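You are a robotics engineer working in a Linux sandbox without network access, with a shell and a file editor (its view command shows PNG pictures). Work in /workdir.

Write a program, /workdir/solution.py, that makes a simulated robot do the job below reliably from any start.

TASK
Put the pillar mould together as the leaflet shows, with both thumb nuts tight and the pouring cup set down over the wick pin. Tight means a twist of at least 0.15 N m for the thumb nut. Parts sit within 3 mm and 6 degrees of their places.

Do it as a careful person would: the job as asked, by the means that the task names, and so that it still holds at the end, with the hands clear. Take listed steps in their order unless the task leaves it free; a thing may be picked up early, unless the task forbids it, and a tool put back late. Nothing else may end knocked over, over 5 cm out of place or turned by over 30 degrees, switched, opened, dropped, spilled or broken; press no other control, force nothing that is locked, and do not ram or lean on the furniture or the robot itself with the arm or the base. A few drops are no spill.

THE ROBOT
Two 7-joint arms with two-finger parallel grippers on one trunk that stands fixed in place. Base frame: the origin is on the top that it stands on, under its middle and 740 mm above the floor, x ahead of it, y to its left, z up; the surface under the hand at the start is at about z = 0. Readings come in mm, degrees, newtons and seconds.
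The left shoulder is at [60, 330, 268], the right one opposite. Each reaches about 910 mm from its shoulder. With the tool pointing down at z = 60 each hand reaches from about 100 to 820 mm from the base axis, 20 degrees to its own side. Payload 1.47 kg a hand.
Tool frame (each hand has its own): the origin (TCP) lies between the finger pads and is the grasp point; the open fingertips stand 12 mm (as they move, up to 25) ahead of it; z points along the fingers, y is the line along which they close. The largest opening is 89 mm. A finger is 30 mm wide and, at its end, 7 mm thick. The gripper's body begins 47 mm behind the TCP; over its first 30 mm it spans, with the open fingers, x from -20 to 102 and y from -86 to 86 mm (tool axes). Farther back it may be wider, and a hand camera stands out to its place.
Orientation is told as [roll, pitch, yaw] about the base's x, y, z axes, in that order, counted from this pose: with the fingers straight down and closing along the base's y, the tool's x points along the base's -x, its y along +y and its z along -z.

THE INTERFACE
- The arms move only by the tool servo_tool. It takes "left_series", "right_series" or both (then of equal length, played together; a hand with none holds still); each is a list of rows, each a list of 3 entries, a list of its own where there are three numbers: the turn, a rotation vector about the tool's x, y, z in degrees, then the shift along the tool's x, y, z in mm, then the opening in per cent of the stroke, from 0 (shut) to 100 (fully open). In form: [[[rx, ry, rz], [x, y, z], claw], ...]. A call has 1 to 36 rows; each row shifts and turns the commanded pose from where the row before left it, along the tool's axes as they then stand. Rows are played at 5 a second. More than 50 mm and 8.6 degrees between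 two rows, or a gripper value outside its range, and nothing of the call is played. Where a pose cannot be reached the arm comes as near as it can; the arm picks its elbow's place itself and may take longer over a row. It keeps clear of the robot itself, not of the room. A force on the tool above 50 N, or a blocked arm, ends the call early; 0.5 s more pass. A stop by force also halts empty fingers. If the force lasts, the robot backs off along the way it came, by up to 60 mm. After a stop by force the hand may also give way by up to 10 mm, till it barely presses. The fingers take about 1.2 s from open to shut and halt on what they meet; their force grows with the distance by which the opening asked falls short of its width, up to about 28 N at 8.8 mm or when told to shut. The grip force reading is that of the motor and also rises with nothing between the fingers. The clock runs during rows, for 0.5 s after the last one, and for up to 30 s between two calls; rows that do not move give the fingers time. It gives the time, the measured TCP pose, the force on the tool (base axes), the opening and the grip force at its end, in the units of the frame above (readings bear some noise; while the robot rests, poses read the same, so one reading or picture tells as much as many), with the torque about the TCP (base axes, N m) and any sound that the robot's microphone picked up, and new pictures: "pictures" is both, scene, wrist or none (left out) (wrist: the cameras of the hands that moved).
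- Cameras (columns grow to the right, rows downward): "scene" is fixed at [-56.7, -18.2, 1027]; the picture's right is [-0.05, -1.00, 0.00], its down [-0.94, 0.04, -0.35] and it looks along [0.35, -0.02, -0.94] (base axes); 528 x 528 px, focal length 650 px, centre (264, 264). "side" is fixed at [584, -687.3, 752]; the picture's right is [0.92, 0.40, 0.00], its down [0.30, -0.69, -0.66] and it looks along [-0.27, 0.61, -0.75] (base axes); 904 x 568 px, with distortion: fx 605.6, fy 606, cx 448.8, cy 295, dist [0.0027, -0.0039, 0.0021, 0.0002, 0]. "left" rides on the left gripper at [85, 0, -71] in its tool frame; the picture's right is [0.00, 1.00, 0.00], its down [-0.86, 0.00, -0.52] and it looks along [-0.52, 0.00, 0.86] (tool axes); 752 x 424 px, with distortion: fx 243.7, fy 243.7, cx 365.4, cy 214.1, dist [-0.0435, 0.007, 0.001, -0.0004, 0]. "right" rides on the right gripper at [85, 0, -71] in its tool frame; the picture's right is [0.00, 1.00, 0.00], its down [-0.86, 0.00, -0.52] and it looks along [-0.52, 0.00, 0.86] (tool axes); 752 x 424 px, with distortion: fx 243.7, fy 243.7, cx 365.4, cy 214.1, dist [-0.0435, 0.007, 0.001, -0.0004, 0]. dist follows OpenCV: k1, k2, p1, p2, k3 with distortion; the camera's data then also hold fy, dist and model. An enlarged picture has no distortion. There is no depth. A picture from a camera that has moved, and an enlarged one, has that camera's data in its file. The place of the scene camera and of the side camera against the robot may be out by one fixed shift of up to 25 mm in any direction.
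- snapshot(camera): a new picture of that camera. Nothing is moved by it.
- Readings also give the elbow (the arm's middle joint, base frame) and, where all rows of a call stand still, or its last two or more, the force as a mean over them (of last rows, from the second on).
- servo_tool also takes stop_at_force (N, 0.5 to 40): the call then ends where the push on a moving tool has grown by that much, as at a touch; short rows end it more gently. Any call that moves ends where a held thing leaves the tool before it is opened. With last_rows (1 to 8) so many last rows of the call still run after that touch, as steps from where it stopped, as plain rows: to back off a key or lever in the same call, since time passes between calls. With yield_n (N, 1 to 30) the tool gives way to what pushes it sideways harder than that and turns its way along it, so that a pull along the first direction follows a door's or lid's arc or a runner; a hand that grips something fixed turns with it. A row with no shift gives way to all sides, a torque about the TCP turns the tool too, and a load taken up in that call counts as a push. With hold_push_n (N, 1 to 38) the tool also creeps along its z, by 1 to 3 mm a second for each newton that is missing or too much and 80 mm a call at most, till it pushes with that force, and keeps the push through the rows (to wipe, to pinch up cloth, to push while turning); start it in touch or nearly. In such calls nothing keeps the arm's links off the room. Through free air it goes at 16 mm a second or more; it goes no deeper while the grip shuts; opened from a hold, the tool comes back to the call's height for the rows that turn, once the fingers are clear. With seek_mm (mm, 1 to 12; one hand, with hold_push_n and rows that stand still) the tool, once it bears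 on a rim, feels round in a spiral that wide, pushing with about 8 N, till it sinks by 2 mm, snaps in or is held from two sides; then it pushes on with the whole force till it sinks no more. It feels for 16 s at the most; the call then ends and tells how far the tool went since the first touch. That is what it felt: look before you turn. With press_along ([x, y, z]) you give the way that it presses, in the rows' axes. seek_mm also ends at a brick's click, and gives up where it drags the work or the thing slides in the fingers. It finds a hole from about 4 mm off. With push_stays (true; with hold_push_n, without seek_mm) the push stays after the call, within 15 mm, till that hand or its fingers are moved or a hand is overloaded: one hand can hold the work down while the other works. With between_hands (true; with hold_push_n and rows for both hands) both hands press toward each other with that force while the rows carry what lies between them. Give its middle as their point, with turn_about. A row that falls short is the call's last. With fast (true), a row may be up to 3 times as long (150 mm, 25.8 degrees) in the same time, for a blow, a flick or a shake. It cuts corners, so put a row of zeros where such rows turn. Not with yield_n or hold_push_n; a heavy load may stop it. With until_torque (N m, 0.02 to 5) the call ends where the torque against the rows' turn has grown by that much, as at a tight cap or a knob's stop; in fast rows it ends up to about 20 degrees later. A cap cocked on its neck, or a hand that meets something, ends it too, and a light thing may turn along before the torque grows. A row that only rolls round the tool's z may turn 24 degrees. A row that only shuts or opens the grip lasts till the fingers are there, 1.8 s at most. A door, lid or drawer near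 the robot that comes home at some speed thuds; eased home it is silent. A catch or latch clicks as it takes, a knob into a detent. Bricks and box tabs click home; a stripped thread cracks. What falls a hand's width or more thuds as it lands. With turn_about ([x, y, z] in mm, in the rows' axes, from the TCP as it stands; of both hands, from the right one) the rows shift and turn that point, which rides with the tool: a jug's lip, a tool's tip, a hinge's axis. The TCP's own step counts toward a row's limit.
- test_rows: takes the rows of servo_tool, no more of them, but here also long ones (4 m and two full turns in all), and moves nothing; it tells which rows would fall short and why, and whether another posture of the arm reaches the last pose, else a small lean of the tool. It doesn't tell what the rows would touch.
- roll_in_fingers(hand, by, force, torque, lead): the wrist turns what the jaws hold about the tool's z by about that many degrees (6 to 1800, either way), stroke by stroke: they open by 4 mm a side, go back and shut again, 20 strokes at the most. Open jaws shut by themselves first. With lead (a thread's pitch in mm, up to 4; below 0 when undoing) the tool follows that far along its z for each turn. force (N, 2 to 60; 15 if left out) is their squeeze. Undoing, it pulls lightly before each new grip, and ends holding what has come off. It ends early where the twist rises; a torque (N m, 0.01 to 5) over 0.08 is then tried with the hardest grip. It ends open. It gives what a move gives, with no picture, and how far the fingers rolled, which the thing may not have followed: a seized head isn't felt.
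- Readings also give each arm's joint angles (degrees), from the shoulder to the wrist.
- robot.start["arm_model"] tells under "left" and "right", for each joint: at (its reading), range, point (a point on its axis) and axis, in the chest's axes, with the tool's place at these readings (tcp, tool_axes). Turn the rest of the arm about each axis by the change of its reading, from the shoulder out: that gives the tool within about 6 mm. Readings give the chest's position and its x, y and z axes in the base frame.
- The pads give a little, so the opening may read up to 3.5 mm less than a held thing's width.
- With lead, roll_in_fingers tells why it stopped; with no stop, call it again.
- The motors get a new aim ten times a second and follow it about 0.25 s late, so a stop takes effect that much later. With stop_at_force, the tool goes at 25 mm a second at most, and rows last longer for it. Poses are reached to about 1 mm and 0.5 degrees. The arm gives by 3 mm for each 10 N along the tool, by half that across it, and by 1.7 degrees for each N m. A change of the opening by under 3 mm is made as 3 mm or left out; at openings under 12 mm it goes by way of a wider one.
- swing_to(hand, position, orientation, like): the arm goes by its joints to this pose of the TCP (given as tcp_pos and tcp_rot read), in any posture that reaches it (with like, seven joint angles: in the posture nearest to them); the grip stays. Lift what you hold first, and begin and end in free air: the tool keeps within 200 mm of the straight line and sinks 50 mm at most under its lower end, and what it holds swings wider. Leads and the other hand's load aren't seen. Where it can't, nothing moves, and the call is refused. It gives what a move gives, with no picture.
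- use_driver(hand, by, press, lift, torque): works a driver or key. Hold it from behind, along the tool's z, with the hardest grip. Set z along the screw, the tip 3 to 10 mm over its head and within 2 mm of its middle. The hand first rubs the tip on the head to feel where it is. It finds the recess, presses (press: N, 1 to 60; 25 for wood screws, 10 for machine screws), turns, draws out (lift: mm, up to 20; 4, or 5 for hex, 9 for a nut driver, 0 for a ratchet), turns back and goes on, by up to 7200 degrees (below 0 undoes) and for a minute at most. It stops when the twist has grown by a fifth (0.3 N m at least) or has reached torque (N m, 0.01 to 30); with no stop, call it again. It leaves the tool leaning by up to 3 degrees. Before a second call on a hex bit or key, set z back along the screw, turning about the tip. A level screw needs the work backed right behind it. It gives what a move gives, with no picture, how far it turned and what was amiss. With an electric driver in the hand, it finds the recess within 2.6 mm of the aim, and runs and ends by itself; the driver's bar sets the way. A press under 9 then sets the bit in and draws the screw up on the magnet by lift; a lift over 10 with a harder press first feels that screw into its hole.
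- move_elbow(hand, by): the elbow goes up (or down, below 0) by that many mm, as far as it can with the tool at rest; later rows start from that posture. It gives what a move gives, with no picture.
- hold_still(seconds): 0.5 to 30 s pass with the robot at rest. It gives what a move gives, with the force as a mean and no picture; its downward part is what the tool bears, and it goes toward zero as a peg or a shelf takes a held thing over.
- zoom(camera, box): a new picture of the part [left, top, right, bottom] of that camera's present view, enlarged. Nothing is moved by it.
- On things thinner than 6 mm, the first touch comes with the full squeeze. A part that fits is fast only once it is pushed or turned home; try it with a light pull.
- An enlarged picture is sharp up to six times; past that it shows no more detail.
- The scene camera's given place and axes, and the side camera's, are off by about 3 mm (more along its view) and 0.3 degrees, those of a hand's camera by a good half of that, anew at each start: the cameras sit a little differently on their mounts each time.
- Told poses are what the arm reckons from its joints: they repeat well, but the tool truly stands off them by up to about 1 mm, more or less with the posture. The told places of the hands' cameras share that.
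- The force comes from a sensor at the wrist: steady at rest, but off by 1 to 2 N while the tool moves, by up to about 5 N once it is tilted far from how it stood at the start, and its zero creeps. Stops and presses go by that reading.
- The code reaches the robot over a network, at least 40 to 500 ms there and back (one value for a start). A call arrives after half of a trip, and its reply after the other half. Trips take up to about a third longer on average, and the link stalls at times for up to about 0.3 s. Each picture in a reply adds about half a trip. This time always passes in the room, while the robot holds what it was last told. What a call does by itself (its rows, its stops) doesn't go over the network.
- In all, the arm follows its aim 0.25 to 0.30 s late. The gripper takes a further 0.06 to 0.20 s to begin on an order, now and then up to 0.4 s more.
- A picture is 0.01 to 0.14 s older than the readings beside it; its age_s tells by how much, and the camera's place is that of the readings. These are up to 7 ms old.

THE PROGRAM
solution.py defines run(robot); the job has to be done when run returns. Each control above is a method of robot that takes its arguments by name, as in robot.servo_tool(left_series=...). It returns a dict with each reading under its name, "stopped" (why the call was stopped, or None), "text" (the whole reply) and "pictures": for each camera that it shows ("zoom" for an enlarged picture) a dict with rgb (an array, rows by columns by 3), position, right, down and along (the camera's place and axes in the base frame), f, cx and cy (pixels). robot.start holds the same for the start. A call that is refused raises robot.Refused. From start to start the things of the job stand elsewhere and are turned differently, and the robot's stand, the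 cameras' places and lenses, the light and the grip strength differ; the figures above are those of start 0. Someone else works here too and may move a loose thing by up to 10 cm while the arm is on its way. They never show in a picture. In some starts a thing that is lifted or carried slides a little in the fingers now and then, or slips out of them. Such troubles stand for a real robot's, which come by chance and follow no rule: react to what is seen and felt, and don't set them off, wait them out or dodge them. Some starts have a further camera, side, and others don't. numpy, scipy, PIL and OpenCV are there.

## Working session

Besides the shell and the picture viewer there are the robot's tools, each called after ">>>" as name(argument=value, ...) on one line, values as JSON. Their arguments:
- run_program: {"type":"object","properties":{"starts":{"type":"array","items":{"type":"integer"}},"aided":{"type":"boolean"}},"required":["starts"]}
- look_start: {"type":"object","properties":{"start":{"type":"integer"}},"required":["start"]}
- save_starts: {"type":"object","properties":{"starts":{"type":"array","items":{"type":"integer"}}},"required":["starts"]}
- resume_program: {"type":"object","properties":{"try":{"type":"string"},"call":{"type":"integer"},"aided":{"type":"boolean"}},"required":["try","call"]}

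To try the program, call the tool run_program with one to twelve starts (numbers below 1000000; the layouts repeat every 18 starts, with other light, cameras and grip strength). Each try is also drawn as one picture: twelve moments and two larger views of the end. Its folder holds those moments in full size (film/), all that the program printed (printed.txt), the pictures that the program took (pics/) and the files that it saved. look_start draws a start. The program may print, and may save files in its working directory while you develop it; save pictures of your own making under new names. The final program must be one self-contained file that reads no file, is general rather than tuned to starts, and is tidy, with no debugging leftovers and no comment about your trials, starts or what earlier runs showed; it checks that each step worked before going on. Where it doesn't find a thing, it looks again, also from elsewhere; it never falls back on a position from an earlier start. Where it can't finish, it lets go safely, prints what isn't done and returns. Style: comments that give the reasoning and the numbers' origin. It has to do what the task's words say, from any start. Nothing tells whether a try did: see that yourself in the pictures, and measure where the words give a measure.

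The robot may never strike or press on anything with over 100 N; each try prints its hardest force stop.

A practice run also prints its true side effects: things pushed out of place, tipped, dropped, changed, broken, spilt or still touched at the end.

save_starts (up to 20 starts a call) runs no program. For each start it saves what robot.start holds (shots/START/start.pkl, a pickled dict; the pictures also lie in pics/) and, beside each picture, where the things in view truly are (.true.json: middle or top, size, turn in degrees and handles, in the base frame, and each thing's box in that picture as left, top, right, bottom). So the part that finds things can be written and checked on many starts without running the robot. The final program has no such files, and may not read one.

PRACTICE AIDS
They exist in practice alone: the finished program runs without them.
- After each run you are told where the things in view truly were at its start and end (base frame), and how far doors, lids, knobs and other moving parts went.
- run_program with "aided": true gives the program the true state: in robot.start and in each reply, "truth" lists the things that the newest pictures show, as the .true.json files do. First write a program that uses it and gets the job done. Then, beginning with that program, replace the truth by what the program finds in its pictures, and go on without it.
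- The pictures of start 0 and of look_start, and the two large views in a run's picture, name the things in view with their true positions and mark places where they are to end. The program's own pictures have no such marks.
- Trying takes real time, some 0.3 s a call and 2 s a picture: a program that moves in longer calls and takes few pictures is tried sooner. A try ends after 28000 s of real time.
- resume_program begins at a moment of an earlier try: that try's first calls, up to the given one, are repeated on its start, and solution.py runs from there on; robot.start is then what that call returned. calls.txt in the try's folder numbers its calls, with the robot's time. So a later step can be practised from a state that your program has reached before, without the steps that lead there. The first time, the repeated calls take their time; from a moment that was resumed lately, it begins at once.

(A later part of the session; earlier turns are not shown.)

```bash
cd /workdir && cat src/10_head.py src/20_shapes.py
```

```text
"""Put the pillar mould together as its leaflet shows.

Order: wick pin, two mould halves, clamp collar, top plate, two thumb nuts, pouring cup.
Each part is found with the hand cameras by fitting its outline to enlarged pictures,
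picked up, measured again in the fingers, lowered into place under a force guard and
looked at once more. Lengths are in mm, angles in degrees, forces in N.
"""
import collections
import contextlib
import functools
import itertools
import math
import re

import cv2
import numpy as np
from scipy.spatial import cKDTree
from scipy.spatial.transform import Rotation


class Setback(Exception):
    """A step went wrong in a way that a new look and a new attempt may mend."""


class OutOfReach(Setback):
    """An arm cannot take a pose that it was thought to reach."""


class GiveUp(Exception):
    """The job cannot be finished."""


# ----------------------------------------------------------------------------------------
# Poses: 4 x 4 matrices
# ----------------------------------------------------------------------------------------

X, Y, Z = np.eye(3)


def shift(*offset):
    pose = np.eye(4)
    pose[:3, 3] = np.hstack(offset)
    return pose


def turn(axis, angle=1.0):
    """The rotation by the rotation vector axis * angle."""
    pose = np.eye(4)
    pose[:3, :3] = cv2.Rodrigues(np.multiply(axis, math.radians(angle)))[0]
    return pose


def inverse(pose):
    return np.linalg.inv(pose)


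def apply(pose, points):
    return np.asarray(points, float) @ pose[:3, :3].T + pose[:3, 3]


def place(pose):
    return pose[:3, 3].copy()


def rotation_vector(pose):
    return Rotation.from_matrix(pose[:3, :3]).as_rotvec(degrees=True)


def heading(direction):
    return math.degrees(math.atan2(direction[1], direction[0]))


def angle_between(a, b):
    return math.degrees(math.atan2(np.linalg.norm(np.cross(a, b)), np.dot(a, b)))


def unit(vectors):
    return vectors / (np.linalg.norm(vectors, axis=-1, keepdims=True) + 1e-12)


def wrap(angle):
    return (angle + 180) % 360 - 180


def at_height(pose, z):
    return shift(0, 0, z - pose[2, 3]) @ pose


def least_turn(a, b):
    """The smallest rotation that takes direction a to direction b."""
    return turn(unit(np.cross(a, b)), angle_between(a, b))


def from_axes(position, x, y, z):
    pose = shift(position)
    pose[:3, :3] = Rotation.from_matrix(np.column_stack([x, y, z])).as_matrix()
    return pose


def alike(a, b, distance, angle):
    """Whether two poses lie within that distance and angle of each other."""
    return (math.dist(place(a), place(b)) < distance
            and np.linalg.norm(rotation_vector(inverse(a) @ b)) < angle)


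def about(point, rotation):
    return shift(point) @ rotation @ shift(-np.asarray(point))


FINGERS_DOWN = np.diag([-1.0, 1.0, -1.0, 1.0])


def pointing_down(position, yaw):
    return shift(position) @ turn(Z, yaw) @ FINGERS_DOWN


# ----------------------------------------------------------------------------------------
# The kit. All sizes were measured in enlarged pictures. Each shape stands on z = 0 in its
# own frame, the way up that the leaflet shows, with its long side along x.
# ----------------------------------------------------------------------------------------

BOARD_TOP = 9.0      # the work board lies on the table, which is at z = 0
STUD_SPAN = 56.0     # from the middle of the mould base to each stud
BASE_TOP = 26.0      # this and the following heights count from the board
POCKET_FLOOR = 18.0
STUD_TIP = 121.0
PIN_LENGTH = 125.0
THREAD_PITCH = 1.0


def outline(points, closed=False, spacing=2.5):
    """Sample points and tangents along a chain of straight edges."""
    points = np.array(points, float)
    ends = np.roll(points, -1, axis=0) if closed else points[1:]
    rows = []
    for a, b in zip(points, ends):
        count = max(1, round(np.linalg.norm(b - a) / spacing))
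        share = (np.arange(count)[:, None] + 0.5) / count
        rows.append(np.hstack([a + share * (b - a), np.tile(unit(b - a), (count, 1))]))
    return np.vstack(rows)


def ring(radius, z, x=0.0):
    angle = np.linspace(0, 2 * np.pi, int(16 + 2.5 * radius), endpoint=False)
    cos, sin = np.cos(angle), np.sin(angle)
    return np.c_[x + radius * cos, radius * sin, np.full(len(angle), z), -sin, cos, 0 * sin]


def rectangle(half_x, half_y, z, radius=0.0):
    corners = [(sx * (half_x - radius) + radius * math.cos(a),
                sy * (half_y - radius) + radius * math.sin(a), z)
               for k, (sx, sy) in enumerate([(1, 1), (-1, 1), (-1, -1), (1, -1)])
               for a in np.radians(90 * k + np.linspace(0, 90, 5 if radius else 1))]
    return outline(corners, closed=True)


def in_slab(x, y, z, half_x, half_y, height, radius):
    corner = np.hypot(np.maximum(abs(x) - half_x + radius, 0),
                      np.maximum(abs(y) - half_y + radius, 0))
    return (corner < radius) & (z > 0) & (z < height)


class Shape:
    """A part's body (solid), the edges that show in a picture, and its colour.

    cones are the round walls (x, r0, z0, r1, z1), whose outline depends on the viewpoint.
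    rests are the tilts (rotation vectors) in which the part can lie on a flat top.
    """

    def __init__(self, name, low, high, solid, edges, cones=(), colour=None, rests=(),
                 is_round=False):
        self.name, self.solid, self.cones, self.colour = name, solid, cones, colour
        self.low, self.high = np.array(low, float), np.array(high, float)
        self.middle = (self.low + self.high) / 2
        self.radius = np.linalg.norm(self.high - self.middle)
        self.edges = np.vstack(edges)
        self.rests = [turn(tilt) for tilt in [(0, 0, 0), *rests]]
        self.is_round = is_round
        axes = [np.linspace(a + 0.2, b - 0.2, math.ceil((b - a) / 2) + 1)
                for a, b in zip(low, high)]
        grid = np.stack(np.meshgrid(*axes, indexing="ij"), -1).reshape(-1, 3)
        grid = grid[self.contains(grid)]
        buried = np.all([self.contains(grid + 2 * way) for way in (X, Y, Z, -X, -Y, -Z)], axis=0)
        self.skin = grid[~buried]

    def contains(self, points):
        inside = np.all((points > self.low) & (points < self.high), axis=-1)
        inside[inside] = self.solid(*points[inside].T)
        return inside

    def edges_from(self, eye):
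        """All edge samples, with the outlines of the round walls as seen from eye."""
        rows = [self.edges]
        for x, r0, z0, r1, z1 in self.cones:
            distance = math.hypot(eye[0] - x, eye[1])
            level_radius = r0 + (r1 - r0) * (eye[2] - z0) / (z1 - z0)
            if abs(level_radius) < distance:
                for side in (1, -1):
                    a = math.atan2(eye[1], eye[0] - x) + side * math.acos(level_radius / distance)
                    rows.append(outline([(x + r * math.cos(a), r * math.sin(a), z)
                                         for r, z in ((r0, z0), (r1, z1))]))
        return np.vstack(rows)


def base_shape():
    def solid(x, y, z):
        flare = np.clip(z - (BASE_TOP - 2), 0, None)
        pocket = (abs(x) < 28.6 + flare) & (abs(y) < 22.6 + flare) & (z > POCKET_FLOOR - 0.01)
        stud = np.hypot(abs(x) - STUD_SPAN, y) < np.where(z < 97.9, 5.4, 2.85)
        return in_slab(x, y, z, 80, 45, BASE_TOP - 0.4, 7) & ~pocket | stud

    edges = [rectangle(80, 45, BASE_TOP - 0.3, 7), rectangle(30.5, 24.5, BASE_TOP),
             rectangle(28.65, 22.65, BASE_TOP - 1.85), ring(3.6, POCKET_FLOOR)]
    cones = []
    for x in (STUD_SPAN, -STUD_SPAN):
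        edges += [ring(2.0, STUD_TIP, x), ring(4.7, 98, x)]
        cones += [(x, 5.45, 30, 5.45, 95), (x, 2.93, 99, 2.93, 118)]
    return Shape("mould base", (-80, -45, 0), (80, 45, STUD_TIP), solid, edges, cones)


def half_shape():
    """The frame's origin lies on the axis of the fluted cavity, which opens toward -y."""
    def flute(angle):
        return 14.7 + 1.4 * abs(np.sin(5 * angle))

    def solid(x, y, z):
        return (abs(x) < np.where(z < 40, 28, 25)) & (np.hypot(x, y) > flute(np.arctan2(y, x)))

    angle = np.linspace(0, np.pi, 31)
    cavity = np.c_[flute(angle) * np.cos(angle), flute(angle) * np.sin(angle)].tolist()
    edges = [outline([(*p, z) for p in cavity + [(-w, 0), (-w, 22), (w, 22), (w, 0)]], True)
             for z, w in ((0, 28), (80, 25))]
    for s in (1, -1):
        edges += [outline([(28 * s, y, 0), (28 * s, y, 40), (25 * s, y, 40), (25 * s, y, 80)])
                  for y in (0, 22)]
        edges += [outline([(w * s, 0, 40), (w * s, 22, 40)]) for w in (25, 28)]
        edges.append(outline([(14.7 * s, 0, 0), (14.7 * s, 0, 80)]))
    return Shape("mould half", (-28, 0, 0), (28, 22, 80), solid, edges, colour="pink",
                 rests=[90 * X, -90 * X, 90 * Y, -90 * Y, 180 * Y])


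def flat_shape(name, half_y, bore, in_window, window_edge, colour):
    """Collar and plate: 136 long and 8 thick; their openings have 1 mm chamfers."""
    def solid(x, y, z):
        flare = np.clip(abs(z - 4) - 3, 0, None)
        rim = np.clip(abs(z - 4) - 3.3, 0, None)
        return (in_slab(x, y, z, 68 - rim, half_y - rim, 8, 8) & ~in_window(x, y, flare + 0.05)
                & (np.hypot(abs(x) - STUD_SPAN, y) > bore + flare + 0.05))

    edges = [rectangle(68 - rim, half_y - rim, z, 8 - rim)
             for z, rim in ((0.7, 0), (7.3, 0), (8, 0.7))]
    for z in (1, 7):
        edges += [window_edge(z), ring(bore, z, STUD_SPAN), ring(bore, z, -STUD_SPAN)]
    return Shape(name, (-68, -half_y, 0), (68, half_y, 8), solid, edges, colour=colour)


def round_shape(name, outer, inner, rings, colour, rests):
    """A turned part, from the (radius, height) corners of its outer and inner profile."""
    def solid(x, y, z):
        r = np.hypot(x, y)
        return ((r < np.interp(z, *np.transpose(outer)[::-1]) - 0.05)
                & (r > np.interp(z, *np.transpose(inner)[::-1]) + 0.05))

    r, height = np.max(outer, axis=0)
    cones = [(0, *a, *b) for a, b in zip(outer, outer[1:]) if b[1] - a[1] > 3]
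    return Shape(name, (-r, -r, 0), (r, r, height), solid, [ring(*c) for c in rings], cones,
                 colour, rests, is_round=True)


BASE = base_shape()
HALF = half_shape()
COLLAR = flat_shape("clamp collar", 28, 6.0,
                    lambda x, y, more: (abs(x) < 25.55 + more) & (abs(y) < 22.6 + more),
                    lambda z: rectangle(25.55, 22.6, z), "blue")
PLATE = flat_shape("top plate", 23, 3.3, lambda x, y, more: np.hypot(x, y) < 14 + more,
                   lambda z: ring(14, z), None)
NUT = round_shape("thumb nut", [(7, 0), (7, 5), (12.45, 5.01), (12.45, 13.4), (11.85, 14)],
                  [(4, 0), (3.3, 0.7), (3.3, 13.3), (4, 14)],
                  [(7, 0), (12.45, 5.3), (12.45, 13.4), (11.85, 14),
                   (3.3, 0.7), (3.3, 13.3), (4, 14)],
                  "yellow", [45 * X, 90 * X, 135 * X, 180 * X])
CUP = round_shape("pouring cup", [(13.3, 0), (13.5, 7), (17, 7.01), (23, 15), (23, 31)],
                  [(2.3, 0), (2.3, 8), (10.4, 8.01), (20, 19), (20, 31)],
                  [(13.3, 0), (23, 15), (23, 31), (20, 31), (10.4, 8.1), (6.1, 8.1)],
                  "yellow", [55 * X, 90 * X, 180 * X])
PIN = round_shape("wick pin", [(1.4, 0), (2, 0.6), (2, PIN_LENGTH - 0.6), (1.4, PIN_LENGTH)],
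                  [(-1, 0), (-1, PIN_LENGTH)], [(1.4, 0), (1.4, PIN_LENGTH)], None, [90 * X])
STAND = Shape("pin stand", (-15, -15, 0), (15, 15, 24),
              lambda x, y, z: in_slab(x, y, z, 15, 15, 23.5, 3.5),
              [rectangle(15, 15, z, 3.5) for z in (0, 23.4)])
BAR = Shape("wooden bar", (-4, -18, 0), (4, 18, 8), lambda x, y, z: z < 8, [rectangle(4, 18, 8)])


class Part:
    """A shape at a pose in the robot's base frame."""

    def __init__(self, shape, pose):
        self.shape, self.pose = shape, pose
        self.views = []  # from all round, if it took such to make out how it lies

    def turn_over(self):
        self.pose = self.pose @ about(self.shape.middle, turn(X, 180))

    def moved(self, motion):
        return Part(self.shape, motion @ self.pose)

    @property
    def middle(self):
        return apply(self.pose, self.shape.middle)

    @property
    def axis(self):
        return self.pose[:3, 2]

    @property
    def tilt(self):
        return angle_between(self.axis, Z)

    @property
    def skin(self):
        return apply(self.pose, self.shape.skin)

    @property
    def corners(self):
        return apply(self.pose, list(itertools.product(*zip(self.shape.low, self.shape.high))))


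def resting(shape, attitude, xy, support):
    """The shape in that attitude, its middle over xy, its lowest point at height support."""
    middle = apply(attitude, shape.middle)
    lowest = apply(attitude, shape.skin)[:, 2].min() - 0.2
    return Part(shape, shift(xy[0] - middle[0], xy[1] - middle[1], support - lowest) @ attitude)


# ----------------------------------------------------------------------------------------
# The gripper, as boxes in its tool frame, measured in pictures taken square-on
# ----------------------------------------------------------------------------------------

STROKE = 88.9
CAMERA = np.array([85.0, 0.0, -71.0])


def tip_reach(width):
    """How far the fingertips stand ahead of the TCP: they swing on links 55 mm long."""
    return math.sqrt(55 ** 2 - (width / 2 - 8) ** 2) - 30


def gripper_boxes(width):
    """Rows of (low corner, high corner); the first two are the pads."""
    tip, inner = tip_reach(width), width / 2
    finger = [(15, 0, 7, 0, 39), (8, 7, 14, 8, 39), (12, 2, 19, 39, 56), (6, 8, 32, 50, 62),
              (6, 8, 47, 58, 85)]  # half width in x; outward from the pad; back from the tip
    boxes = [[(-w, min(s * (inner + a), s * (inner + b)), tip - d),
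              (w, max(s * (inner + a), s * (inner + b)), tip - c)]
             for w, a, b, c, d in finger for s in (1, -1)]
    boxes += [[(-22, -50, -80), (28, 50, -47)],      # palm
              [(-38, -50, -250), (38, 50, -80)],     # body and flange
              [(-51, -18, -118), (-22, 18, -76)],    # box on the side away from the camera
              [(69, -14, -102), (103, 14, -64)],     # camera
              [(38, -7, -125), (75, 7, -88)]]        # its rod
    return np.array(boxes, float)
```

```bash
cd /workdir && cat src/50_bench.py src/60_rig.py
```

```text
# ----------------------------------------------------------------------------------------
# Grasps
# ----------------------------------------------------------------------------------------

MOST_LEAN = 65.0  # of the fingers, from straight down, when they take or leave a part
PLAY = 10.0       # how much wider than a part the fingers open: the studs leave no more room


class Grasp:
    """A way to hold a shape. pose is the tool's in the part's frame; tip is where the shut
    fingers end. Of two grasps that both work, the one with less cost is taken."""

    def __init__(self, tip, closing, approach, width, cost=0.0):
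        self.pose = from_axes(tip - tip_reach(width) * approach,
                              np.cross(closing, approach), closing, approach)
        self.tip, self.width, self.cost = tip, width, cost


class Load:
    """A part that the tool has just shut on. pose is the part's in the tool's frame."""

    def __init__(self, part, grasp, tool, width):
        self.shape, self.grasp, self.width, self.origin = part.shape, grasp, width, part.pose
        # The pads centre and square the part; along their faces it stays as it was met.
        error = inverse(part.pose @ grasp.pose) @ tool
        self.pose = inverse(grasp.pose @ shift(place(error) * (1, 0, 1))
                            @ turn(Y, rotation_vector(error)[1]))

    def at(self, tool):
        return Part(self.shape, tool @ self.pose)

    def squash(self):
        """The halves are rubber: in the grip they narrow to the fingers' opening."""
        narrowing = np.diag([1, self.width / self.grasp.width if self.shape is HALF else 1, 1, 1])
        return self.grasp.pose @ narrowing @ inverse(self.grasp.pose)


def around(step):
    return [turn(Z, angle) for angle in range(0, 360, step)]


def grasps_from_above(shape):
    """The grasps with which an upright part can be put into the mould."""
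    if shape is HALF:
        # By the narrow end, set back so that the 30 mm pads miss the other half.
        return [Grasp((0, 17, 58), s * X, -Z, 50) for s in (1, -1)]
    if shape is COLLAR:
        # Off its middle, since the palm comes down as far as the wick pin's top.
        return [Grasp((x, 0, z), s * Y, -Z, 56, cost) for x in (31, -31) for s in (1, -1)
                for z, cost in ((-4, 0), (1, 2), (3.5, 7))]
    if shape is PLATE:
        return [Grasp((0, 0, z), s * Y, -Z, 46, cost) for s in (1, -1)
                for z, cost in ((1, 0), (3.5, 5))]
    height, width = {NUT: (2.5, 25.4), CUP: (16, 46), PIN: (PIN_LENGTH - 34, 4)}[shape]
    return [Grasp((0, 0, height), spin[:3, 1], -Z, width) for spin in around(30)]


def holds(part):
    """Where the pads may close on a part: the point, the closing direction, the width and
    how far the fingertips may go past the point, the firmest hold first."""
    shape = part.shape
    if shape is HALF:
        return [(*hold, (16, 9, 4, -1)) for hold in [((0, 11, 62), X, 50), ((0, 11, 20), X, 56),
                                                     ((17, 11, 60), Y, 22), ((-17, 11, 60), Y, 22)]]
    if not shape.is_round:  # by its long sides, or by its faces if it stands on edge
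        side = shape.high[1]
        return [hold for x in (0, 30, -30, 55, -55) for hold in [
            ((x, 0, 4), Y, 2 * side, (3, 0.5)),
            ((x, side - 8, 4), Z, 8, (8,)), ((x, 8 - side, 4), Z, 8, (8,))]]
    level = unit(np.cross(part.pose[2, :3], Z)) if 5 < part.tilt < 175 else X
    if shape is PIN:
        return [((0, 0, z), level, 4, (15, 6, 0)) for z in (107, 120, 90, 70, 35)]
    height, width, depths = {NUT: (9.5, 25.4, (7, 4, 1.5)), CUP: (22, 46, (14, 8, 3))}[shape]
    return [((0, 0, height), spin[:3, :3] @ level, width, depths) for spin in around(15)[:12]] + [
        (shape.middle, Z, shape.high[2], depths)]


def grasps_from_any_side(part):
    """Grasps for standing a part up or fetching it out of a tight place."""
    grasps = []
    for point, closing, width, depths in holds(part):
        slant = abs(part.pose[2, :3] @ closing)
        for angle, s in itertools.product(range(0, 360, 15), (1, -1)):
            approach = turn(closing, angle)[:3, :3] @ (X if abs(closing[2]) > 0.5 else Z)
            lean = angle_between(part.pose[:3, :3] @ approach, -Z)
            tips = [point + depth * approach for depth in depths]
            if part.shape in (NUT, CUP):
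                # With their corners the pads get down to a low rim, and in beside a wall.
                tips += [tips[-1] + way * np.cross(closing, approach) for way in (11.5, -11.5)]
            grasps += [Grasp(tip, s * closing, approach, width,
                             cost=min(rank, len(depths)) + slant + (lean / 40) ** 2)
                       for rank, tip in enumerate(tips) if lean < MOST_LEAN]
    skin = part.shape.skin[::3]
    return [grasp for grasp in grasps if gripper_gap(grasp.pose, grasp.width + 2, skin) > 0]


# ----------------------------------------------------------------------------------------
# What stands on the bench, and how the arms keep clear of it
# ----------------------------------------------------------------------------------------

TRAVEL_HEIGHT = 168.0  # the wick pin ends at 140, and a swing sags a little


def box_corners(boxes):
    return np.array([corner for box in boxes for corner in itertools.product(*box.T)])


def lowest_point(tool, width=0.0):
    return apply(tool, box_corners(gripper_boxes(width)))[:, 2].min()


def headroom(tool, held):
    """How far the hand and the part that it holds, if any, are above the travelling height."""
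    return min(lowest_point(tool), held.corners[:, 2].min() if held else math.inf) - TRAVEL_HEIGHT


def raised(tool, held=None):
    """The pose above tool in which hand and part pass over everything on the board."""
    return shift(0, 0, max(0, -headroom(tool, held))) @ tool


def gripper_gap(tool, width, cloud):
    """The distance from the gripper to the nearest of the points, up to 25 mm."""
    boxes = gripper_boxes(width)
    local = apply(inverse(tool), cloud)
    local = local[np.all((local > boxes[:, 0].min(0) - 25) & (local < boxes[:, 1].max(0) + 25), 1)]
    outside = np.maximum(boxes[:, 0] - local[:, None], local[:, None] - boxes[:, 1]).clip(0)
    return math.sqrt(np.square(outside).sum(2).min(initial=25 ** 2))


def post(xy, radius, low, high):
    return np.vstack([ring(radius, z)[::4, :3] + (*xy, 0) for z in np.arange(low, high, 10)])


class Bench:
    """The mould base with what stands around it, the loose parts and the fitted ones.

    The base's frame has x along the board and y away from the robot. site is that frame as
    it was at first, with the base in the middle of the board and the leaflet behind it.
    """

    def __init__(self, hands):
        self.base = self.site = None
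        self.props = []   # the pin's stand and the bars under the flat parts
        self.loose = []
        self.fitted = {}  # step: its seat, in the base's frame
        # The robot refuses to bring a gripper nearer than 85 mm to the axis of its own
        # column, or to that of the other column and the shoulder on it.
        self.columns = {hand: np.vstack([post(hand.arm.shoulder[:2], 85, 0, 200),
                                         post(hand.other.arm.shoulder[:2], 87, 0, 340)])
                        for hand in hands}
        # The scene camera's pole stands on the origin, with a foot and a bracket.
        self.pole = np.vstack([post((0, 0), 55, 0, 60), post((40, 0), 35, 55, 110),
                               post((-10, 0), 35, 60, 700)])

    def set_base(self, base):
        self.base = Part(BASE, base.pose @ turn(Z, 0 if base.pose[0, 1] > 0 else 180))
        if self.site is None:
            self.site = self.base.pose

    def local(self, xy):
        return apply(inverse(self.site), (xy[0], xy[1], 0))[:2]

    def beyond_rim(self, xy):
        """How far xy lies outside the board, which is 800 by 320."""
        along, across = self.local(xy)
        return max(abs(along) - 400, abs(across - 10) - 160)

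    def on_rim(self, xy):
        """Whether xy lies on the board's rim, or on the leaflet's foot just behind it."""
        along, across = self.local(xy)
        return abs(self.beyond_rim(xy)) < 5 or across > 170 and abs(along) < 280

    def support(self, xy):
        """The height of the top under xy."""
        return BOARD_TOP if self.beyond_rim(xy) < 0 else 0.0

    def bedded(self, part):
        """The pose of a part. A lying pin's height is less sure in pictures than the top's."""
        support = self.support(part.middle)
        if part.shape is PIN and abs(part.tilt - 90) < 3 and part.middle[2] < support + 5.5:
            return resting(PIN, levelled(part).pose, part.middle, support).pose
        return part.pose

    def may_hold_a_part(self, xy):
        """Leaves out the leaflet, the walls and the floor, which bear the parts' colours too."""
        along, across = self.local(xy)
        return xy[0] > 20 and abs(along) < 600 and across < (200 if abs(along) < 230 else 350)

    def bears(self, part):
        """Whether the part rests on anything, as its picture on the leaflet does not."""
        others = np.vstack([other.skin[::2] for other in self.parts(without=part)])
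        return (part.skin[:, 2].min() < BOARD_TOP + 5
                or cKDTree(others).query(part.skin)[0].min() < 5)

    def on_mould(self, part):
        return (abs(apply(inverse(self.base.pose), part.skin)[:, :2]) < BASE.high[:2]).all(1).any()

    def in_mould(self, step):
        return Part(step.shape, self.base.pose @ self.fitted[step])

    def parts(self, without=None):
        """Everything on the bench but one part or one step's part."""
        if self.base is None:
            return []
        fitted = [self.in_mould(step) for step in self.fitted if step is not without]
        return [part for part in (self.base, *self.props, *self.loose, *fitted)
                if part is not without]

    def furniture(self):
        if self.base is None:
            return self.pole
        # The leaflet leans back from 185 mm behind the base to a height of 265.
        leaflet = [(x, 185 + 195 * t, 265 * t - BOARD_TOP)
                   for x in range(-240, 241, 15) for t in np.linspace(0, 1, 25)]
        return np.vstack([self.pole, apply(self.site, leaflet)])

    def cloud(self, without=None):
        """Points on everything that a gripper must not meet."""
        return np.vstack([self.furniture(), *(part.skin[::2] for part in self.parts(without))])

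    def floor_gap(self, tool, width):
        corners = apply(tool, box_corners(gripper_boxes(width)))
        lowest = corners[np.argsort(corners[:, 2])[:24]]
        return min(corner[2] - self.support(corner) for corner in lowest)

    def free_spots(self, part):
        """Places on the board with room around them to set the part down, the roomiest first."""
        grid = itertools.product(range(-345, 346, 30), range(-100, 121, 20), [0])
        spots = apply(self.site, list(grid))[:, :2]
        room = cKDTree(self.cloud(without=part)[:, :2]).query(spots)[0] - part.shape.radius
        merit = np.minimum(room, 70) - 0.1 * np.linalg.norm(spots - (380, 0), axis=1)
        chosen = []
        for index in np.argsort(-merit):
            if room[index] > 15 and all(math.dist(spots[index], spot) > 90 for spot in chosen):
                chosen.append(spots[index])
        return chosen[:6]


class Planner:
    """Judges poses and postures against the bench as it is now."""

    def __init__(self, bench, without=None):
        self.bench, self.cloud = bench, bench.cloud(without)
        self.tree = cKDTree(self.cloud)
        self.known = {}

    def links_clear(self, hand, joints, other_joints):
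        spheres = hand.arm.spheres(joints)[2:]
        others = hand.other.arm.spheres(other_joints)
        gaps = np.linalg.norm(spheres[:, None, :3] - others[:, :3], axis=2) - others[:, 3]
        room = np.minimum.reduce([gaps.min(1), self.tree.query(spheres[:, :3])[0],
                                  spheres[:, 2] - BOARD_TOP])
        return np.all(room > spheres[:, 3])

    def way_down(self, hand, top, tool, other_joints):
        """A posture at top from which the arm can come straight to tool, and the one there."""
        if any(gripper_gap(pose, STROKE, self.bench.columns[hand]) == 0
               for pose in straight(top, tool, 50, 90) + [top]):
            return None, None
        for joints in hand.arm.postures(top):
            low = hand.arm.follow(joints, tool)
            if low is not None and all(self.links_clear(hand, q, other_joints)
                                       for q in (joints, low)):
                return joints, low
        return None, None

    def swing_clear(self, hand, start, end):
        """Whether hand and load stay in free air while the joints go evenly from start to end."""
        for joints in np.linspace(start, end, 12)[1:]:
            tool = hand.arm.forward(joints)[0]
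            if not (abs(hand.arm.spheres(joints)[3, 1]) < Arm.ELBOW_SPREAD + 10
                    and headroom(tool, hand.load and hand.load.at(tool)) > -22
                    and gripper_gap(tool, hand.width, self.cloud) > 5
                    and self.links_clear(hand, joints, hand.other.joints)):
                return False
        return True

    def room(self, tool, width):
        """The least gap around the gripper while it shuts on that width."""
        openings = (width, width + PLAY)
        if min(self.bench.floor_gap(tool, opening) for opening in openings) < 0.3:
            return 0.0
        return min(gripper_gap(tool, opening, self.cloud) for opening in openings)

    def cost(self, hand, part, grasp):
        """How awkward it is to take or leave the part where it is, with that grasp."""
        tool = part.pose @ grasp.pose
        key = (hand.name, grasp.width, *np.round(tool[:3].ravel(), 2))
            self.known[key] = math.inf
            gap = self.room(tool, grasp.width)
            if gap > 1.2 and not hand.shuns(tool):
                top, low = self.way_down(hand, raised(tool, part), tool, hand.other.parked)
                if top is not None:
                    slack = min(hand.arm.slack(top), hand.arm.slack(low))
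                    radius = np.linalg.norm((place(tool) - hand.arm.shoulder)[:2])
                    self.known[key] = 12 / gap + 25 / slack + ((radius - 400) / 200) ** 2

    def fitting(self, hands, part, seats):
        """The best (cost, hand, grasp, seat) that takes the part straight to one of the seats."""
        best = (math.inf, None, None, None)
        if part.tilt < 25:
            grasps = grasps_from_above(part.shape)
        else:  # the pin cannot stand by itself; the hand goes level to set it in
            grasps = grasps_from_any_side(part) if part.shape is PIN else []
        for hand, grasp in itertools.product(hands, grasps):
            taking = grasp.cost + self.cost(hand, part, grasp)
            for seat in seats if taking < best[0] else []:
                seated = Part(part.shape, self.bench.base.pose @ seat)
                cost = taking + self.cost(hand, seated, grasp)
                if cost < best[0]:
                    best = (cost, hand, grasp, seat)
        return best

    def staging(self, hands, part):
        """A (hand, grasp, part as it is let go) that brings it to a free spot, or None.

        It is set upright if that can be done, else on its side, else on its head, so that
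        a hand can go on from there. Failing all that, it is set down as it hangs.
        """
        spots, grasps = self.bench.free_spots(part), grasps_from_any_side(part)
        if part.shape in (COLLAR, PLATE):
            aims = [(0,)]
        elif part.shape is PIN:
            aims = [(90, -90)]
        else:
            aims = [(0,), (90, -90), (180,)][:1 + (part.tilt > 25) + (part.tilt > 135)]
        for tilts in [*aims, None]:
            best = (math.inf, None)
            for (awkwardness, grasp, rest), hand in itertools.product(
                    turnings(part.shape, grasps, tilts), hands):
                if awkwardness + 3 > best[0]:  # taking and leaving cost 3 at the very least
                    break
                taking = awkwardness + self.cost(hand, part, grasp)
                if taking + 1.5 > best[0] or taking == math.inf:
                    continue
                onward = onward_grasps(settled(rest))
                for spot, spin in itertools.product(spots, around(45)):
                    goal = rest.moved(shift(spot, 0) @ spin)
                    cost = taking + self.cost(hand, goal, grasp)
                    if cost < best[0] and (tilts is None or any(
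                            self.cost(other, settled(goal), way) < 8
                            for way in onward for other in hands)):
                        best = (cost, (hand, grasp, goal))
            if best[1]:
                return best[1]
        return None


def turnings(shape, grasps, tilts):
    """Ways to set a part down with the grasps, the easiest first.

    It is turned about the line between the pads to one of the tilts, or for None so that the
    fingers point down. Each way is (awkwardness, grasp, the part let go over the origin).
    """
    ways = []
    for grasp in grasps:
        if tilts is None:
            attitudes = [FINGERS_DOWN @ inverse(grasp.pose)]
        elif abs(grasp.pose[2, 1]) > 0.5 and not shape.is_round:
            # Held by its faces, it is let go at a slant, from which it falls flat.
            attitudes = [turn(grasp.pose[:3, 0], slant) for slant in (32, -32, 42, -42)]
        else:
            attitudes = [turn(grasp.pose[:3, 1], tilt) for tilt in tilts]
        for attitude in attitudes:
            lean = angle_between((attitude @ grasp.pose)[:3, 2], -Z)
            if lean < MOST_LEAN:
                rest = resting(shape, attitude, (0, 0), BOARD_TOP)
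                # A fingertip may meet the board first; the part then drops the last bit.
                drop = max(0, BOARD_TOP + 0.5 - min(lowest_point(rest.pose @ grasp.pose, opening)
                                                    for opening in grasp.width + np.r_[0, PLAY]))
                if drop < 3.5:
                    ways.append((grasp.cost + (lean / 40) ** 2 + drop / 2, grasp,
                                 rest.moved(shift(0, 0, drop))))
    return sorted(ways, key=lambda way: way[0])


def settled(part):
    """How a part that is let go on the board comes to lie."""
    return resting(part.shape, levelled(part).pose, part.middle, BOARD_TOP)


def onward_grasps(part):
    """A few grasps that would bring a part on the board nearer to being fitted."""
    if part.tilt < 25:
        grasps = grasps_from_above(part.shape)
    else:
        tilts = (90, -90) if part.tilt > 135 or part.shape is PIN else (0,)
        grasps = [way[1] for way in turnings(part.shape, grasps_from_any_side(part), tilts)]
    return [grasp for grasp in grasps
            if lowest_point(part.pose @ grasp.pose, grasp.width) > BOARD_TOP + 0.3][:4]
# ----------------------------------------------------------------------------------------
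# Long moves
# ----------------------------------------------------------------------------------------

# Poses for the left hand (x, y, z, yaw); the right hand's are their mirror images.
PARKING = (440, 400, 400, 180)
# The cameras look toward the robot, then toward each other, then away from the robot.
LOOKOUTS = [(400, 220, 330, 180), (430, 260, 300, 270), (360, 200, 300, 45)]


class Rig:
    """Both hands and the bench before them. One hand works while the other is parked."""

    def __init__(self, robot):
        self.hands = [Hand(robot, "right"), Hand(robot, "left")]
        for hand, other in zip(self.hands, self.hands[::-1]):
            hand.other = other
            hand.parked = next(hand.arm.postures(hand.own(*PARKING)))
        self.bench = Bench(self.hands)

    @staticmethod
    def above(hand, tool):
        return raised(tool, hand.load and hand.load.at(tool))

    def rise(self, hand):
        if not alike(self.above(hand, hand.aim), hand.aim, 5, 1):
            hand.move(self.above(hand, hand.aim))

    def swing_over(self, hand, tool):
        """Go to the travelling height above tool, in a posture that leads straight down to it."""
        planner, top = Planner(self.bench), self.above(hand, tool)
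        self.rise(hand)
        joints, _ = planner.way_down(hand, top, tool, hand.other.joints)
        try:
            if joints is None:
                raise OutOfReach(f"the {hand.name} arm has no posture for a pose")
            if abs(joints - hand.joints).max() < 4:
                hand.move(top)
            elif not self.swing_clear_of_things(planner, hand, top, joints):
                raise OutOfReach(f"the {hand.name} arm finds no way to a pose")
            if not alike(top, tool, 30, 1) and not hand.reaches(tool):
                raise OutOfReach(f"the {hand.name} arm cannot come down there")
        except OutOfReach:
            hand.shunned.append(tool)
            if hand.load:
                hand.shunned.append(hand.load.origin @ hand.load.grasp.pose)
            raise

    @staticmethod
    def swing_clear_of_things(planner, hand, goal, joints):
        """Swing straight to the posture if that way is open, else by a way high up."""
        def obstacles(route):
            postures = [hand.joints, *(posture for _, posture in route)]
            return sum(not planner.swing_clear(hand, *leg) for leg in zip(postures, postures[1:]))

        def swing_along(route):
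            return all(hand.swing(*stop) for stop in route)

        end = (goal, joints)
        if not obstacles([end]) and swing_along([end]):
            return True
        lift = shift(0, 0, 140)  # takes a load above the leaflet
        ends = [(lift @ pose, hand.arm.follow(posture, lift @ pose))
                for pose, posture in ((hand.aim, hand.joints), end)]
        up, down = ([stop] if stop[1] is not None else [] for stop in ends)
        vias = [(via, posture) for via in (hand.own(*LOOKOUTS[0]), hand.own(*PARKING))
                for posture in hand.arm.postures(via)]
        via = min(vias, key=lambda via: obstacles([via, end]))
        routes = [[via, end], [*up, *down, end], [*up, via, *down, end]]
        return any(swing_along(route) for route in sorted(routes, key=obstacles))

    def travel(self, hand, goal):
        if not alike(hand.aim, goal, 0.1, 0.1):
            self.swing_over(hand, goal)
        if not alike(hand.aim, goal, 0.1, 0.1):
            hand.move(goal)

    def park(self, hand):
        self.travel(hand, hand.own(*PARKING))

    def viewpoints(self, hand, point):
        """Poses from which the hand sees the point from all round, in the order of its wrist.

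        It stands right over the point, or farther out where the arm cannot fold that much.
        """
        planner, found = Planner(self.bench), []
        outward = unit((point - hand.arm.shoulder) * (1, 1, 0))
        for distance in (0, 50, 100, -60):
            for yaw in range(0, 360, 20):
                tool = pointing_down((*(point + distance * outward)[:2], 195), yaw)
                joints, _ = planner.way_down(hand, tool, tool, hand.other.parked)
                # The camera looks back past the fingers, toward the tool's -x.
                if (joints is not None and not hand.shuns(tool)
                        and distance * outward @ tool[:3, 0] > -20
                        and gripper_gap(tool, STROKE, planner.cloud) > 10):
                    found.append((joints[6], tool))
            if len(found) > 5:
                break
        return [tool for _, tool in sorted(found, key=lambda item: item[0])]

    def look_round(self, hand, points, margin):
        """Close views of the points from three sides, as far as the hand gets there."""
        self.park(hand.other)
        poses, views = self.viewpoints(hand, np.mean(points, axis=0)), []
        for index in sorted({int(share * len(poses)) for share in (0.15, 0.5, 0.85) if poses}):
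            with contextlib.suppress(OutOfReach):
                self.travel(hand, poses[index])
                views.append(hand.look_at(points, margin))
        return views

    def go_across(self, hand, point, tool):
        """Go where the point is seen from well aside of tool's camera."""
        for pose in sorted(self.viewpoints(hand, point), key=lambda pose: abs(
                angle_between(pose[:3, 0], tool[:3, 0] - tool[:3, 2]) - 75)):
            with contextlib.suppress(OutOfReach):
                return self.travel(hand, pose)

    def look_across(self, hand, part, tool):
        """A close view of the part that, together with one from tool, gives height and tilt."""
        self.go_across(hand, part.middle, tool)
        return hand.look_at(part.corners, 15)
```

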